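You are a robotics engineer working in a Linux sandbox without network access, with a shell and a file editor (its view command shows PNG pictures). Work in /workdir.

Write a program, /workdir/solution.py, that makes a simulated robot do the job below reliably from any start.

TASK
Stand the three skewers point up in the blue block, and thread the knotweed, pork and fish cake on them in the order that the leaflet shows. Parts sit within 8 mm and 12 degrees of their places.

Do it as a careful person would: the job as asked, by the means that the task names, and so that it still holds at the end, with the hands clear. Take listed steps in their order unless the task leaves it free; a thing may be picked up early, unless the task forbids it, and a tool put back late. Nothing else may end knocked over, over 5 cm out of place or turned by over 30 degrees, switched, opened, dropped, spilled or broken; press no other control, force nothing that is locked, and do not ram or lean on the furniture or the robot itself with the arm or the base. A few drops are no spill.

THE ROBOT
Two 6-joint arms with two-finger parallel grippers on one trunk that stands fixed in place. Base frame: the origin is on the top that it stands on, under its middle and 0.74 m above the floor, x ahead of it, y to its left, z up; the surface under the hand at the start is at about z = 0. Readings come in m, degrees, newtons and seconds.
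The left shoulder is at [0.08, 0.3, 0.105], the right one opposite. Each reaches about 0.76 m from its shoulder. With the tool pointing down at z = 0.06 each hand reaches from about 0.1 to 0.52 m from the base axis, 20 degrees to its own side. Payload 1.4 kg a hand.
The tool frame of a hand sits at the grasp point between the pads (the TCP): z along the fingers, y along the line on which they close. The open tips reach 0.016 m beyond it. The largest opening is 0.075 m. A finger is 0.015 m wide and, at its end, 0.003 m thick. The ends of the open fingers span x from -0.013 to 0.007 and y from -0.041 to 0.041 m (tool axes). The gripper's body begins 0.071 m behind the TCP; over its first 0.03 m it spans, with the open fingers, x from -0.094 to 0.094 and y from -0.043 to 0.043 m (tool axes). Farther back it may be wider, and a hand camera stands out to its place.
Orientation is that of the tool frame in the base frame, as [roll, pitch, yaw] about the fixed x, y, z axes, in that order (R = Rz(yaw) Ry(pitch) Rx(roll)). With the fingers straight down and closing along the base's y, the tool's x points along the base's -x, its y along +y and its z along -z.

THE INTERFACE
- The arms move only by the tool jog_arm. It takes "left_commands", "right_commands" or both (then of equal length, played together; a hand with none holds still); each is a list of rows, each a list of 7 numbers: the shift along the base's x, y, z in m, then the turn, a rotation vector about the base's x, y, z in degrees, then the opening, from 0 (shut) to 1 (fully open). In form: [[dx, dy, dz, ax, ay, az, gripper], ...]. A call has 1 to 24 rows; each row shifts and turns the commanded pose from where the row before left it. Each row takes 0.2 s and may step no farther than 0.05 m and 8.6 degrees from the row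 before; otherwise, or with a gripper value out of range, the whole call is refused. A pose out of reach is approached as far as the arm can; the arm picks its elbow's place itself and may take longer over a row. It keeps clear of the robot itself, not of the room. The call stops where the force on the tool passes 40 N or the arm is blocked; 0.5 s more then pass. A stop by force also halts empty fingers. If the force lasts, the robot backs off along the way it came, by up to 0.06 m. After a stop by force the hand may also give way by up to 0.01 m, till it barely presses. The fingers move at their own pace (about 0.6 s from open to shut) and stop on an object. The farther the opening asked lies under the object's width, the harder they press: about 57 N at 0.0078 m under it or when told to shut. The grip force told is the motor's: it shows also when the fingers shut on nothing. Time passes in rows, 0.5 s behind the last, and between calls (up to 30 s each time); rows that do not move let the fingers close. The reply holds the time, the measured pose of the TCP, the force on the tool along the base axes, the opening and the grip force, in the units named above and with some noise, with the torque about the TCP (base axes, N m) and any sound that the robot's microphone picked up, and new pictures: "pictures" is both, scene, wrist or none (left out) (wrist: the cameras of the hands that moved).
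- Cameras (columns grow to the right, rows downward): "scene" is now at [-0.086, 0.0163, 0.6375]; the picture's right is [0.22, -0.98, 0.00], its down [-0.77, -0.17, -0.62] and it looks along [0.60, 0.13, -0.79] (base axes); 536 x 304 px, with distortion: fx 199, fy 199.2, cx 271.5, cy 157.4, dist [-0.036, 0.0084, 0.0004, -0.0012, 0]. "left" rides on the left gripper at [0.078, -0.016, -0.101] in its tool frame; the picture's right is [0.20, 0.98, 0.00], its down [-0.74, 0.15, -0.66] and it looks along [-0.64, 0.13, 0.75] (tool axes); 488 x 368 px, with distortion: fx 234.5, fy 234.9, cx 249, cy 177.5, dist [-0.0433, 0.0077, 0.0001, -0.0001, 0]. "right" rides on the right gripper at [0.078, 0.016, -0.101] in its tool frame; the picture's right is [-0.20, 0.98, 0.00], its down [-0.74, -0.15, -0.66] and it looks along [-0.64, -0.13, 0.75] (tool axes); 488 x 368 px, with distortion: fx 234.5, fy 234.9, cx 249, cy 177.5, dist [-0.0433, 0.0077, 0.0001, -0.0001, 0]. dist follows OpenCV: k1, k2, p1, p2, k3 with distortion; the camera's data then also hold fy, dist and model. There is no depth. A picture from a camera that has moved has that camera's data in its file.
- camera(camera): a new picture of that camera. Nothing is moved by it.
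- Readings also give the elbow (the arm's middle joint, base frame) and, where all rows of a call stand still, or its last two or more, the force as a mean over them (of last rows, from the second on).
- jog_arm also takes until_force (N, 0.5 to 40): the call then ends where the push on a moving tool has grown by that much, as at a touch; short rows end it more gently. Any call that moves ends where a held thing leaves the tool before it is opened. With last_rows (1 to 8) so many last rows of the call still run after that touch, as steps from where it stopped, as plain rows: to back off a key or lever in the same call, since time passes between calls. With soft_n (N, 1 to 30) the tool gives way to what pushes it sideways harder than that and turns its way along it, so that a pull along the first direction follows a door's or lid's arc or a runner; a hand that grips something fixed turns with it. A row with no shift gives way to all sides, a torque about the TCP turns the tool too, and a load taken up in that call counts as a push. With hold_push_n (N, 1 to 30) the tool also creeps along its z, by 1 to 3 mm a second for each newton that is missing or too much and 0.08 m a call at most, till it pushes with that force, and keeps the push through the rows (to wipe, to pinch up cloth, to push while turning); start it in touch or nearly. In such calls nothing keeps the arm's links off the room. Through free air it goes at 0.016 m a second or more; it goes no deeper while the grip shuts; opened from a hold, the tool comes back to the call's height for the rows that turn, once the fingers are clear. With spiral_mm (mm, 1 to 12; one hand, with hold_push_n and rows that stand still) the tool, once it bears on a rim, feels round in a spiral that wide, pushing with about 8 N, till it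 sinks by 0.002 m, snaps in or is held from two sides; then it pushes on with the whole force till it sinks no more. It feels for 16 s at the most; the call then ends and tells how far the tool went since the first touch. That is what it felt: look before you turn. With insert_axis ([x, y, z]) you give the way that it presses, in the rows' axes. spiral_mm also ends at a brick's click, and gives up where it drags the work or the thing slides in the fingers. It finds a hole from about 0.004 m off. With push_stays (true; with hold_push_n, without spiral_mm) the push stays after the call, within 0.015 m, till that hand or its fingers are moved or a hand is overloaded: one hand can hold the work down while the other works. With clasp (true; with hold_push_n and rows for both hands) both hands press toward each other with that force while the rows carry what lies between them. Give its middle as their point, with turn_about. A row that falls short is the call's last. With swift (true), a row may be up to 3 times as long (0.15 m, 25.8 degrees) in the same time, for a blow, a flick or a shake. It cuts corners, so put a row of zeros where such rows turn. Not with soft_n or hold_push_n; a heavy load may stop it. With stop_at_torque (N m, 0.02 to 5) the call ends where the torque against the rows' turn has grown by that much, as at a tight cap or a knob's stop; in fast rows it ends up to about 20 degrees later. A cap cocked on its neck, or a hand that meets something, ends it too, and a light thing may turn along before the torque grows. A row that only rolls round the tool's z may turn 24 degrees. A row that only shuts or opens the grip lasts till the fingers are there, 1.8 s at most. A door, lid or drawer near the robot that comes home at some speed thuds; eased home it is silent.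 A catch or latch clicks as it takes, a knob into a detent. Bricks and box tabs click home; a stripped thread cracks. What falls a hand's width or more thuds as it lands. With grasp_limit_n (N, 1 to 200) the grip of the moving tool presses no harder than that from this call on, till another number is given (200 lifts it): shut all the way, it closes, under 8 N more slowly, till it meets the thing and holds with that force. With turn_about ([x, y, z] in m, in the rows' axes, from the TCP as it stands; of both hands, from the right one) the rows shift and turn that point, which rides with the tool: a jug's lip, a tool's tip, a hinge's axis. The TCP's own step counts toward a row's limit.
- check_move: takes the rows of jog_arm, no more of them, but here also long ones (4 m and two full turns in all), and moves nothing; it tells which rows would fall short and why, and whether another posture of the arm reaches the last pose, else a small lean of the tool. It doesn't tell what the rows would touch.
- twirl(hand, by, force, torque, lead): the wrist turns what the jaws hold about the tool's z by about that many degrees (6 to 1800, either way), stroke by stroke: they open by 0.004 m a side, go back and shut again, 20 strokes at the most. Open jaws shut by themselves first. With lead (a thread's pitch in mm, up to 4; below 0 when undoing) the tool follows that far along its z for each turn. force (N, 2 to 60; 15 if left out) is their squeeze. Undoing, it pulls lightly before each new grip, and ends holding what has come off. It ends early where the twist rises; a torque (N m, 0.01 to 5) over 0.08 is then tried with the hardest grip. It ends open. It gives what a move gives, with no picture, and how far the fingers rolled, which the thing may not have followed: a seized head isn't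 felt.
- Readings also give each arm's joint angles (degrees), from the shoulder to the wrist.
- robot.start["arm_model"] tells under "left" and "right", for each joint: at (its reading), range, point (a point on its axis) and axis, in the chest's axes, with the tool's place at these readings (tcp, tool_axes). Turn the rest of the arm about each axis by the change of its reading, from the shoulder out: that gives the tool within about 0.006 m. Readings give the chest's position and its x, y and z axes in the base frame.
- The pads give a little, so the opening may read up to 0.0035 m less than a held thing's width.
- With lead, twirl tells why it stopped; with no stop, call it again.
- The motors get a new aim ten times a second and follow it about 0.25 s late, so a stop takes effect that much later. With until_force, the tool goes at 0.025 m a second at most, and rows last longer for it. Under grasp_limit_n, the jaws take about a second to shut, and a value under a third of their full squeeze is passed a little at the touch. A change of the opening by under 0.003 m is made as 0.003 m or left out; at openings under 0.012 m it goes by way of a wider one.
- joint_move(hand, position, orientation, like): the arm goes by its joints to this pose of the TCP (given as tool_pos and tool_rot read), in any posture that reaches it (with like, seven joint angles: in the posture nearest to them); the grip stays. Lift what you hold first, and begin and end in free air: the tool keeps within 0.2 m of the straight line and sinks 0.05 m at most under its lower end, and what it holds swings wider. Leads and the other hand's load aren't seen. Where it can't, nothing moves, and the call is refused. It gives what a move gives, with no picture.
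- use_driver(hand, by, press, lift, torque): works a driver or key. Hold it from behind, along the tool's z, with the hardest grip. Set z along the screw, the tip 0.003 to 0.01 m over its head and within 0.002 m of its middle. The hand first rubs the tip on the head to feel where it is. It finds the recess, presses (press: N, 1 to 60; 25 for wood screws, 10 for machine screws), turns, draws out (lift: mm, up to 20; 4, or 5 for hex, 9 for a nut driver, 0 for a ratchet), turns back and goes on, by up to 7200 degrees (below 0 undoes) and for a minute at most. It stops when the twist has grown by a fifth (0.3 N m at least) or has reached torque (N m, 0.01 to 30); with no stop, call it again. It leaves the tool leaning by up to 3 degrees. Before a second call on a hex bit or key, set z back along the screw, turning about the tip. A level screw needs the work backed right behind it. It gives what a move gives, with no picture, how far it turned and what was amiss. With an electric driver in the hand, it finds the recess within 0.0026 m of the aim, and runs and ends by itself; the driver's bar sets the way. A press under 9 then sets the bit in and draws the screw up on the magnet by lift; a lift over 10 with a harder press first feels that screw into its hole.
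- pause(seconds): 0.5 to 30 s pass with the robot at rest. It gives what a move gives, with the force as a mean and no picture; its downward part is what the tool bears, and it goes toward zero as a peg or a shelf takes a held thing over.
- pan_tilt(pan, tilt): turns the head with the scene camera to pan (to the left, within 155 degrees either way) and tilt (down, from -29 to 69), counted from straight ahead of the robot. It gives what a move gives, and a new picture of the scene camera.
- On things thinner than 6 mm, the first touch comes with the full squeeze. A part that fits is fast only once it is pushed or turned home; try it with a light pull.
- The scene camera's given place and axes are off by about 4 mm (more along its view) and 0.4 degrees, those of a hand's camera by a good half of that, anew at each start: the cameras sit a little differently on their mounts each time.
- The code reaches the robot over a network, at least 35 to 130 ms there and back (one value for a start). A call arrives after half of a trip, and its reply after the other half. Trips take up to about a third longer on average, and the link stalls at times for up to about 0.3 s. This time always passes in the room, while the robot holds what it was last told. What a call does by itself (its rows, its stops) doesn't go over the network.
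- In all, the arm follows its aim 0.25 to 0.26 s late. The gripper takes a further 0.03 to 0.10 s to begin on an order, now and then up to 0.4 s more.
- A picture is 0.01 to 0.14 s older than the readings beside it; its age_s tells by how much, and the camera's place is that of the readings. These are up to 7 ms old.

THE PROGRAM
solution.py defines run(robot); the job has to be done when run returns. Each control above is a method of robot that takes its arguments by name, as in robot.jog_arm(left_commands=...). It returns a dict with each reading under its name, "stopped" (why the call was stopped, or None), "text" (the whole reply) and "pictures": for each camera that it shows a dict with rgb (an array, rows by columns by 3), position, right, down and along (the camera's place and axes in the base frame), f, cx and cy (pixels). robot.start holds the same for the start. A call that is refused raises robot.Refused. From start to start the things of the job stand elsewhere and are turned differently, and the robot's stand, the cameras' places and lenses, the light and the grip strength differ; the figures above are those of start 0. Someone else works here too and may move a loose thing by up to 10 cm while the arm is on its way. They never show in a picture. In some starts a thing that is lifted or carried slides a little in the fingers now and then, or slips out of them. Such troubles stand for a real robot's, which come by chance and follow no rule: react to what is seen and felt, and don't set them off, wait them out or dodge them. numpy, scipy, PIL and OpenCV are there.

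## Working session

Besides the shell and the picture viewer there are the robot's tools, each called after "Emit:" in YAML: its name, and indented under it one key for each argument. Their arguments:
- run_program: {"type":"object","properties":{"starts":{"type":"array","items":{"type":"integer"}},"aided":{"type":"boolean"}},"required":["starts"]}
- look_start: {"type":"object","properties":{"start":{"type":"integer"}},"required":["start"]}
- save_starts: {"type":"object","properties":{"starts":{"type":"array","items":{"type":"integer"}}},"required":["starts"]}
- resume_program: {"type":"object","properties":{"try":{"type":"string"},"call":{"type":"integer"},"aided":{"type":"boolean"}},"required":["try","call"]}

Start 0 reads:
time_s: 0.0
left_tool_pos: [0.3976, 0.297, 0.1257]
left_tool_rot: [-179.9, -1.2, -180.0]
left_wrist_force: [0.1, 0.7, 0.2]
left_ft_torque: [0.0, 0.02, -0.02]
left_opening: 0.0751
left_grasp_force: 0.0
left_joint angles: [0.4, 26.0, 0.0, 72.7, 82.6, 89.8, 0.4]
left_elbow: [0.196, 0.2988, 0.342]
right_tool_pos: [0.3992, -0.297, 0.127]
right_tool_rot: [179.8, -1.1, -179.9]
right_wrist_force: [0.2, 0.7, 0.5]
right_ft_torque: [-0.01, 0.01, 0.02]
right_opening: 0.0751
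right_grasp_force: 0.1
right_joint angles: [0.4, 26.2, 0.0, 72.1, 82.8, 89.8, 0.3]
right_elbow: [0.1958, -0.2991, 0.342]
chest position: [-0.0, 0.0001, 0.1051]
chest axes: [[1.0, 0.0, 0.0], [0.0, 1.0, 0.0], [0.0, 0.0, 1.0]]
head pan, tilt: [12.4, 52.0]
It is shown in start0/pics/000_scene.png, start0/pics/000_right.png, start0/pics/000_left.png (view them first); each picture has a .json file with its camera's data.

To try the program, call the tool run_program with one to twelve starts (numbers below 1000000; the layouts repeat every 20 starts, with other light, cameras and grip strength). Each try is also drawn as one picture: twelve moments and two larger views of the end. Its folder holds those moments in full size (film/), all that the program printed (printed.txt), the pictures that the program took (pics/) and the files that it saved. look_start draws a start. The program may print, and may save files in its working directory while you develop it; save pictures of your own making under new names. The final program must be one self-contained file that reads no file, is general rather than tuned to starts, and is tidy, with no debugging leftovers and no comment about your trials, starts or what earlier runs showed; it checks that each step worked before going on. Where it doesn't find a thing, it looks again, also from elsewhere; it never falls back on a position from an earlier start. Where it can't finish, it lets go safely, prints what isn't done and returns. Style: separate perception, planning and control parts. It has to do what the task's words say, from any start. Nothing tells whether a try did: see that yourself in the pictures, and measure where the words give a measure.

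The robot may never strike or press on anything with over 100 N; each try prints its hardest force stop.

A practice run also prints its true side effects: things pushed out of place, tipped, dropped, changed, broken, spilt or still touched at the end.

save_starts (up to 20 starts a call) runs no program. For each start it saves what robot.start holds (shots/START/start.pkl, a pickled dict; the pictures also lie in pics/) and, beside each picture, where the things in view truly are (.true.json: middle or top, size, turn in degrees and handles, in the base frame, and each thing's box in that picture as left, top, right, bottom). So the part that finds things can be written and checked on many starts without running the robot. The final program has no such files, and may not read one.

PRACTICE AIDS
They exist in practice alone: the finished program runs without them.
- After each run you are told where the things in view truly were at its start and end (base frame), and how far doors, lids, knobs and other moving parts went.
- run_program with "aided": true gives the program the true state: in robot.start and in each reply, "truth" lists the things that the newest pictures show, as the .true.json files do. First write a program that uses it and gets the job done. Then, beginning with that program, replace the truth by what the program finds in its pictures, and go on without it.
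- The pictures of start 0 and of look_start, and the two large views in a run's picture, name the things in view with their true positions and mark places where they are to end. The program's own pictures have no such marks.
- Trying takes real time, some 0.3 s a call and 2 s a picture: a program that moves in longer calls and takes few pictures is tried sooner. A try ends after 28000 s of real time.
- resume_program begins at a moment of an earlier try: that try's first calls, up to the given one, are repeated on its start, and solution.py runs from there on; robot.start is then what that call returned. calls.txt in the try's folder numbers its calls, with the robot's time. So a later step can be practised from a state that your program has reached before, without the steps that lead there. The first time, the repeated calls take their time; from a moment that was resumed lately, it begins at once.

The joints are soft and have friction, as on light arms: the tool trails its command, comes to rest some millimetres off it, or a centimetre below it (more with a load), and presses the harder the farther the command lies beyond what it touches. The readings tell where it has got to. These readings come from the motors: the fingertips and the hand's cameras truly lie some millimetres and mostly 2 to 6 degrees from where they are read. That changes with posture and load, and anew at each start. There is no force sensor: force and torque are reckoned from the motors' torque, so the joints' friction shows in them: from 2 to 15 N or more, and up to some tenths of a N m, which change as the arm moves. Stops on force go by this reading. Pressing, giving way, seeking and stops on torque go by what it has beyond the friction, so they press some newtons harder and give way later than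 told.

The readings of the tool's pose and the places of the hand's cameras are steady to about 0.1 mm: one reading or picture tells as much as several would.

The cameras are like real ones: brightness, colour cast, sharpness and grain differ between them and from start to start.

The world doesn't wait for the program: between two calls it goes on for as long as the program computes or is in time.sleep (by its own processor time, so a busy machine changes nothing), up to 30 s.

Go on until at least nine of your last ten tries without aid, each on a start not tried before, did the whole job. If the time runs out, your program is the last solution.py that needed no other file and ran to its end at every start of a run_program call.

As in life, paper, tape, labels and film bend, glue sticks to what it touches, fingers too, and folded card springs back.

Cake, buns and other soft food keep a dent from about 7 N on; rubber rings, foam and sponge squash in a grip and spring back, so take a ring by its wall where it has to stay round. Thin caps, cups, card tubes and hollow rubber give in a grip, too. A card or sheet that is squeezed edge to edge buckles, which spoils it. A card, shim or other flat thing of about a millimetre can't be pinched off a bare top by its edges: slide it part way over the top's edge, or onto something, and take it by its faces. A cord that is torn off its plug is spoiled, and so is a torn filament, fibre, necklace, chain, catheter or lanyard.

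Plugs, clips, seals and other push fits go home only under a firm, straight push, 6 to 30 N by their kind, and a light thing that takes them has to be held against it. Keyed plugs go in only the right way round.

```bash
cd /workdir; ls -laR . | head -50; cat start0/pics/*.json; nproc; free -g; python3 -V; pip list 2>/dev/null
```

```text
.:
total 16
drwxr-xr-x  4 agent agent 4096 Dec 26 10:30 .
drwxr-xr-x 22 root  root  4096 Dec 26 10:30 ..
drwxr-xr-x  2 agent agent 4096 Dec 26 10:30 pics
drwxr-xr-x  3 agent agent 4096 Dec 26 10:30 start0

./pics:
total 8
drwxr-xr-x 2 agent agent 4096 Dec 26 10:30 .
drwxr-xr-x 4 agent agent 4096 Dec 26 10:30 ..

./start0:
total 12
drwxr-xr-x 3 agent agent 4096 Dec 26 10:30 .
drwxr-xr-x 4 agent agent 4096 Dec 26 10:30 ..
drwxr-xr-x 2 agent agent 4096 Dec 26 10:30 pics

./start0/pics:
total 704
drwxr-xr-x 2 agent agent   4096 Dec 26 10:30 .
drwxr-xr-x 3 agent agent   4096 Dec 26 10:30 ..
-rw-r--r-- 1 agent agent    276 Jan  1  1970 000_left.json
-rw-r--r-- 1 agent agent 204234 Jan  1  1970 000_left.png
-rw-r--r-- 1 agent agent    279 Jan  1  1970 000_right.json
-rw-r--r-- 1 agent agent 216585 Jan  1  1970 000_right.png
-rw-r--r-- 1 agent agent    276 Jan  1  1970 000_scene.json
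-rw-r--r-- 1 agent agent 277214 Jan  1  1970 000_scene.png
{"position": [0.3214, 0.2817, 0.2273], "right": [-0.2039, 0.979, 0.0005], "down": [0.7524, 0.1564, 0.6399], "along": [0.6264, 0.1309, -0.7684], "f": 234.5, "cx": 249.0, "cy": 177.5, "fy": 234.9, "dist": [-0.0433, 0.0077, 0.0001, -0.0001, 0], "model": "radial", "age_s": 0.041}{"position": [0.3229, -0.2814, 0.2292], "right": [0.201, 0.9796, -0.0013], "down": [0.7509, -0.1532, 0.6424], "along": [0.6291, -0.1301, -0.7664], "f": 234.5, "cx": 249.0, "cy": 177.5, "fy": 234.9, "dist": [-0.0433, 0.0077, 0.0001, -0.0001, 0], "model": "radial", "age_s": 0.027}{"position": [-0.086, 0.0163, 0.6375], "right": [0.2153, -0.9765, 0.0], "down": [-0.7698, -0.1698, -0.6153], "along": [0.6008, 0.1325, -0.7883], "f": 199.0, "cx": 271.5, "cy": 157.4, "fy": 199.2, "dist": [-0.036, 0.0084, 0.0004, -0.0012, 0], "model": "radial", "age_s": 0.038}2
               total        used        free      shared  buff/cache   available
Mem:               3           0           3           0           0           3
Swap:              0           0           0
Python 3.13.15
```

View /workdir/start0/pics/000_scene.png

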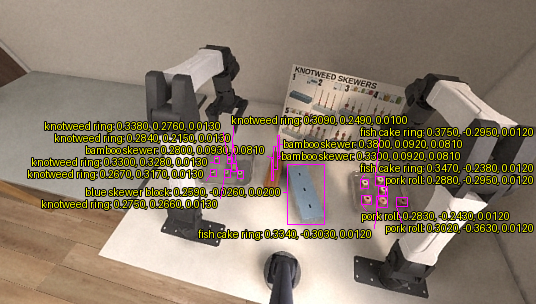

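View /workdir/start0/pics/000_right.png

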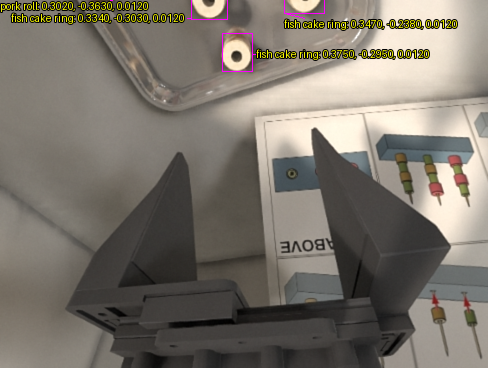

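View /workdir/start0/pics/000_left.png

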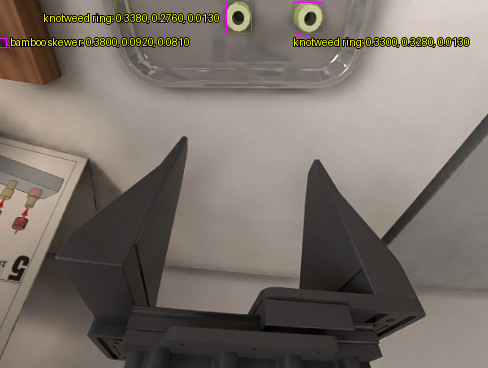

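Emit:
save_starts:
  starts: [0,1,2,3,4,5,6,7,8,9,10,11,12,13,14,15,16,17,18,19]

```text
shots/0: start.pkl, pics/000_scene.true.json, pics/000_right.true.json, pics/000_left.true.json
shots/1: start.pkl, pics/000_scene.true.json, pics/000_right.true.json, pics/000_left.true.json
shots/2: start.pkl, pics/000_scene.true.json, pics/000_right.true.json, pics/000_left.true.json
shots/3: start.pkl, pics/000_scene.true.json, pics/000_right.true.json, pics/000_left.true.json
shots/4: start.pkl, pics/000_scene.true.json, pics/000_right.true.json, pics/000_left.true.json
shots/5: start.pkl, pics/000_scene.true.json, pics/000_right.true.json, pics/000_left.true.json
shots/6: start.pkl, pics/000_scene.true.json, pics/000_right.true.json, pics/000_left.true.json
shots/7: start.pkl, pics/000_scene.true.json, pics/000_right.true.json, pics/000_left.true.json
shots/8: start.pkl, pics/000_scene.true.json, pics/000_right.true.json, pics/000_left.true.json
shots/9: start.pkl, pics/000_scene.true.json, pics/000_right.true.json, pics/000_left.true.json
shots/10: start.pkl, pics/000_scene.true.json, pics/000_right.true.json, pics/000_left.true.json
shots/11: start.pkl, pics/000_scene.true.json, pics/000_right.true.json, pics/000_left.true.json
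shots/12: start.pkl, pics/000_scene.true.json, pics/000_right.true.json, pics/000_left.true.json
shots/13: start.pkl, pics/000_scene.true.json, pics/000_right.true.json, pics/000_left.true.json
shots/14: start.pkl, pics/000_scene.true.json, pics/000_right.true.json, pics/000_left.true.json
shots/15: start.pkl, pics/000_scene.true.json, pics/000_right.true.json, pics/000_left.true.json
shots/16: start.pkl, pics/000_scene.true.json, pics/000_right.true.json, pics/000_left.true.json
shots/17: start.pkl, pics/000_scene.true.json, pics/000_right.true.json, pics/000_left.true.json
shots/18: start.pkl, pics/000_scene.true.json, pics/000_right.true.json, pics/000_left.true.json
shots/19: start.pkl, pics/000_scene.true.json, pics/000_right.true.json, pics/000_left.true.json
```

Emit:
look_start:
  start: 1

```text
time_s: 0.0
left_tool_pos: [0.3975, 0.2971, 0.1143]
left_tool_rot: [-179.8, -1.2, 180.0]
left_wrist_force: [0.2, 0.5, -0.3]
left_ft_torque: [-0.01, -0.03, 0.0]
left_opening: 0.0749
left_grasp_force: 0.0
left_joint angles: [0.4, 25.7, 0.0, 75.6, 79.9, 89.8, 0.4]
left_elbow: [0.195, 0.2991, 0.3431]
right_tool_pos: [0.3971, -0.2969, 0.1215]
right_tool_rot: [179.8, -1.9, 180.0]
right_wrist_force: [1.0, 0.1, 0.4]
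right_ft_torque: [0.0, 0.0, 0.01]
right_opening: 0.0749
right_grasp_force: 0.1
right_joint angles: [0.4, 26.4, 0.0, 73.2, 82.4, 89.8, 0.4]
right_elbow: [0.1968, -0.299, 0.342]
chest position: [-0.0001, 0.0, 0.1051]
chest axes: [[1.0, 0.0, 0.0], [0.0, 1.0, 0.0], [0.0, 0.0, 1.0]]
head pan, tilt: [9.6, 47.2]
pictures: runs/002_start1/pics/000_scene.png, runs/002_start1/pics/000_right.png, runs/002_start1/pics/000_left.png
```

```bash
cd /workdir; ls shots/0 shots/0/pics; cat shots/0/pics/000_scene.true.json; echo; python3 -c "
import pickle
d=pickle.load(open('shots/0/start.pkl','rb'))
for k,v in d.items():
    if k=='pictures':
        for c,p in v.items(): print(c,{a:(b if a!='rgb' else b.shape) for a,b in p.items()})
    else: print(k,repr(v))
import cv2,scipy,numpy;print(cv2.__version__,scipy.__version__,numpy.__version__)
"; which gcc g++ cc; python3 -c "import torch" ; python3 -c "import sklearn"; python3 -c "import matplotlib"; python3 -c "import mujoco"
```

```text
shots/0:
pics
start.pkl

shots/0/pics:
000_left.json
000_left.png
000_left.true.json
000_right.json
000_right.png
000_right.true.json
000_scene.json
000_scene.png
000_scene.true.json
{"time_s": 0.0, "things": [{"name": "blue skewer block", "centre": [0.259, -0.026, 0.02], "size": [0.2, 0.072, 0.04], "yaw": 24.0, "tilt": 0, "foot_top_z": [0.0, 0.04], "box": [287, 164, 324, 224]}, {"name": "bamboo skewer", "centre": [0.28, 0.093, 0.081], "size": [0.01, 0.004, 0.15], "yaw": -90.0, "tilt": 2, "foot_top_z": [0.006, 0.156], "box": [271, 157, 273, 180]}, {"name": "bamboo skewer", "centre": [0.33, 0.092, 0.081], "size": [0.01, 0.004, 0.15], "yaw": -90.0, "tilt": 2, "foot_top_z": [0.006, 0.156], "box": [273, 146, 277, 169]}, {"name": "bamboo skewer", "centre": [0.38, 0.092, 0.081], "size": [0.01, 0.004, 0.15], "yaw":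 -90.0, "tilt": 2, "foot_top_z": [0.006, 0.156], "box": [277, 135, 279, 158]}, {"name": "pork roll", "centre": [0.283, -0.243, 0.012], "size": [0.027, 0.027, 0.022], "yaw": -85.0, "tilt": 0, "foot_top_z": [0.001, 0.023], "box": [361, 195, 371, 204]}, {"name": "knotweed ring", "centre": [0.267, 0.317, 0.013], "size": [0.018, 0.018, 0.024], "yaw": -81.0, "tilt": 0, "foot_top_z": [0.001, 0.025], "box": [210, 169, 216, 176]}, {"name": "pork roll", "centre": [0.288, -0.295, 0.012], "size": [0.027, 0.027, 0.022], "yaw": -85.0, "tilt": 0, "foot_top_z": [0.001, 0.023], "box": [376, 196, 387, 207]}, {"name": "knotweed ring", "centre": [0.275, 0.266, 0.013], "size": [0.018, 0.018, 0.024], "yaw": -81.0, "tilt": 0, "foot_top_z": [0.001, 0.025], "box": [224, 169, 230, 177]}, {"name": "knotweed ring", "centre": [0.284, 0.215, 0.013], "size": [0.018, 0.018, 0.024], "yaw": -81.0, "tilt": 0, "foot_top_z": [0.001, 0.025], "box": [237, 170, 243, 178]}, {"name": "fish cake ring", "centre": [0.347, -0.238, 0.012], "size": [0.023, 0.023, 0.022], "yaw": -85.0, "tilt": 0, "foot_top_z": [0.001, 0.023], "box": [360, 179, 368, 188]}, {"name": "knotweed ring", "centre": [0.33, 0.328, 0.013], "size": [0.018, 0.018, 0.024], "yaw": -81.0, "tilt": 0, "foot_top_z": [0.001, 0.025], "box": [214, 156, 219, 163]}, {"name": "pork roll", "centre": [0.302, -0.363, 0.012], "size": [0.027, 0.027, 0.022], "yaw": 35.0, "tilt": 0, "foot_top_z": [0.001, 0.023], "box": [396, 197, 407, 206]}, {"name": "fish cake ring", "centre": [0.375, -0.295, 0.012], "size": [0.023, 0.023, 0.022], "yaw": -177.0, "tilt": 0, "foot_top_z": [0.001, 0.023], "box": [375, 176, 384, 185]}, {"name": "knotweed ring", "centre": [0.338, 0.276, 0.013], "size": [0.018, 0.018, 0.024], "yaw": -81.0, "tilt": 0, "foot_top_z": [0.001, 0.025], "box": [227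, 157, 232, 163]}, {"name": "fish cake ring", "centre": [0.334, -0.303, 0.012], "size": [0.023, 0.023, 0.022], "yaw": 174.0, "tilt": 0, "foot_top_z": [0.001, 0.023], "box": [378, 186, 387, 195]}, {"name": "knotweed ring", "centre": [0.309, 0.249, 0.01], "size": [0.018, 0.018, 0.024], "yaw": 167.0, "tilt": 90, "foot_top_z": [0.001, 0.019], "box": [231, 163, 236, 171]}]}
stopped None
text 'time_s: 0.0\nleft_tool_pos: [0.3976, 0.297, 0.1257]\nleft_tool_rot: [-179.9, -1.2, -180.0]\nleft_wrist_force: [0.1, 0.7, 0.2]\nleft_ft_torque: [0.0, 0.02, -0.02]\nleft_opening: 0.0751\nleft_grasp_force: 0.0\nleft_joint angles: [0.4, 26.0, 0.0, 72.7, 82.6, 89.8, 0.4]\nleft_elbow: [0.196, 0.2988, 0.342]\nright_tool_pos: [0.3992, -0.297, 0.127]\nright_tool_rot: [179.8, -1.1, -179.9]\nright_wrist_force: [0.2, 0.7, 0.5]\nright_ft_torque: [-0.01, 0.01, 0.02]\nright_opening: 0.0751\nright_grasp_force: 0.1\nright_joint angles: [0.4, 26.2, 0.0, 72.1, 82.8, 89.8, 0.3]\nright_elbow: [0.1958, -0.2991, 0.342]\nchest position: [-0.0, 0.0001, 0.1051]\nchest axes: [[1.0, 0.0, 0.0], [0.0, 1.0, 0.0], [0.0, 0.0, 1.0]]\nhead pan, tilt: [12.4, 52.0]'
time_s 0.0
left_tool_pos [0.3976, 0.297, 0.1257]
left_tool_rot [-179.9, -1.2, -180.0]
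left_wrist_force [0.1, 0.7, 0.2]
left_ft_torque [0.0, 0.02, -0.02]
left_opening 0.0751
left_grasp_force 0.0
left_joint angles [0.4, 26.0, 0.0, 72.7, 82.6, 89.8, 0.4]
left_elbow [0.196, 0.2988, 0.342]
right_tool_pos [0.3992, -0.297, 0.127]
right_tool_rot [179.8, -1.1, -179.9]
right_wrist_force [0.2, 0.7, 0.5]
right_ft_torque [-0.01, 0.01, 0.02]
right_opening 0.0751
right_grasp_force 0.1
right_joint angles [0.4, 26.2, 0.0, 72.1, 82.8, 89.8, 0.3]
right_elbow [0.1958, -0.2991, 0.342]
chest position [-0.0, 0.0001, 0.1051]
chest axes [[1.0, 0.0, 0.0], [0.0, 1.0, 0.0], [0.0, 0.0, 1.0]]
head pan, tilt [12.4, 52.0]
scene {'position': array([-0.086 ,  0.0163,  0.6375]), 'right': array([ 0.2153, -0.9765,  0.    ]), 'down': array([-0.7698, -0.1698, -0.6153]), 'along': array([ 0.6008,  0.1325, -0.7883]), 'f': 199.0, 'cx': 271.5, 'cy': 157.4, 'fy': 199.2, 'dist': array([-0.036 ,  0.0084,  0.0004, -0.0012,  0.    ]), 'model': 'radial', 'age_s': 0.038, 'rgb': (304, 536, 3)}
right {'position': array([ 0.3229, -0.2814,  0.2292]), 'right': array([ 0.201 ,  0.9796, -0.0013]), 'down': array([ 0.7509, -0.1532,  0.6424]), 'along': array([ 0.6291, -0.1301, -0.7664]), 'f': 234.5, 'cx': 249.0, 'cy': 177.5, 'fy': 234.9, 'dist': array([-0.0433,  0.0077,  0.0001, -0.0001,  0.    ]), 'model': 'radial', 'age_s': 0.027, 'rgb': (368, 488, 3)}
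left {'position': array([0.3214, 0.2817, 0.2273]), 'right': array([-2.039e-01,  9.790e-01,  5.000e-04]), 'down': array([0.7524, 0.1564, 0.6399]), 'along': array([ 0.6264,  0.1309, -0.7684]), 'f': 234.5, 'cx': 249.0, 'cy': 177.5, 'fy': 234.9, 'dist': array([-0.0433,  0.0077,  0.0001, -0.0001,  0.    ]), 'model': 'radial', 'age_s': 0.041, 'rgb': (368, 488, 3)}
arm_model {'left': {'at': [0.39, 25.96, 0.0, 72.68, 82.59, 89.84, 0.42], 'range': [[-148.0, 173.0], [-88.0, 118.0], [0.0, 0.0], [2.0, 175.0], [-88.0, 88.0], [2.0, 178.0], [-118.0, 118.0]], 'point': [[0.06, 0.3, -0.0409], [0.08, 0.2998, 0.0], [0.08, 0.2998, 0.0], [0.1956, 0.299, 0.2374], [0.4468, 0.2973, 0.2599], [0.4847, 0.2971, 0.1851], [0.4444, 0.2973, 0.1506]], 'axis': [[0.0, 0.0, -1.0], [0.0068, 1.0, 0.0], [0.0, 0.0, 0.0], [0.0068, 1.0, 0.0], [0.0068, 1.0, 0.0], [0.9997, -0.0068, -0.0215], [0.0215, 0.0026, 0.9998]], 'slides': [False, False, False, False, False, False, False], 'tcp': [0.3976, 0.2969, 0.0206], 'tool_axes': [[-0.9998, -0.0004, 0.0215], [-0.0005, 1.0, -0.0025], [-0.0215, -0.0026, -0.9998]]}, 'right': {'at': [0.35, 26.16, 0.0, 72.06, 82.84, 89.77, 0.26], 'range': [[-148.0, 173.0], [-88.0, 118.0], [0.0, 0.0], [2.0, 175.0], [-88.0, 88.0], [2.0, 178.0], [-118.0, 118.0]], 'point': [[0.06, -0.3, -0.0409], [0.08, -0.2999, 0.0], [0.08, -0.2999, 0.0], [0.1964, -0.2991, 0.237], [0.4474, -0.2976, 0.2614], [0.4856, -0.2974, 0.1867], [0.4454, -0.2975, 0.1521]], 'axis': [[0.0, 0.0, 1.0], [-0.0062, 1.0, 0.0], [0.0, 0.0, 0.0], [-0.0062, 1.0, 0.0], [-0.0062, 1.0, 0.0], [-0.9998, -0.0062, 0.0184], [-0.0184, 0.004, -0.9998]], 'slides': [False, False, False, False, False, False, False], 'tcp': [0.399, -0.297, 0.0219], 'tool_axes': [[-0.9998, -0.0016, 0.0184], [-0.0016, 1.0, 0.004], [-0.0184, 0.004, -0.9998]]}}
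4.12.0 1.16.1 2.3.5which: no gcc in (/usr/local/sbin:/usr/local/bin:/usr/sbin:/usr/bin:/sbin:/bin)
which: no g++ in (/usr/local/sbin:/usr/local/bin:/usr/sbin:/usr/bin:/sbin:/bin)
which: no cc in (/usr/local/sbin:/usr/local/bin:/usr/sbin:/usr/bin:/sbin:/bin)
Traceback (most recent call last):
  File "<string>", line 1, in <module>
    import torch
ModuleNotFoundError: No module named 'torch'
Traceback (most recent call last):
  File "<string>", line 1, in <module>
    import sklearn
ModuleNotFoundError: No module named 'sklearn'
Traceback (most recent call last):
  File "<string>", line 1, in <module>
    import matplotlib
ModuleNotFoundError: No module named 'matplotlib'
```

```bash
cd /workdir; mkdir -p tmp; python3 -c "
import cv2,numpy as np
im=cv2.imread('shots/0/pics/000_scene.png')
cv2.imwrite('tmp/a.png',cv2.resize(im[40:260,180:440],None,fx=5,fy=5,interpolation=cv2.INTER_CUBIC))
for k in range(2):
    ims=[cv2.imread(f'shots/{i}/pics/000_scene.png') for i in range(k*10,k*10+10)]
    ims+= [ims[0]*0]*2
    cv2.imwrite(f'tmp/m{k}.png',np.vstack([np.hstack(ims[r*3:r*3+3]) for r in range(4)]))
"
```

```text
(no output)
```

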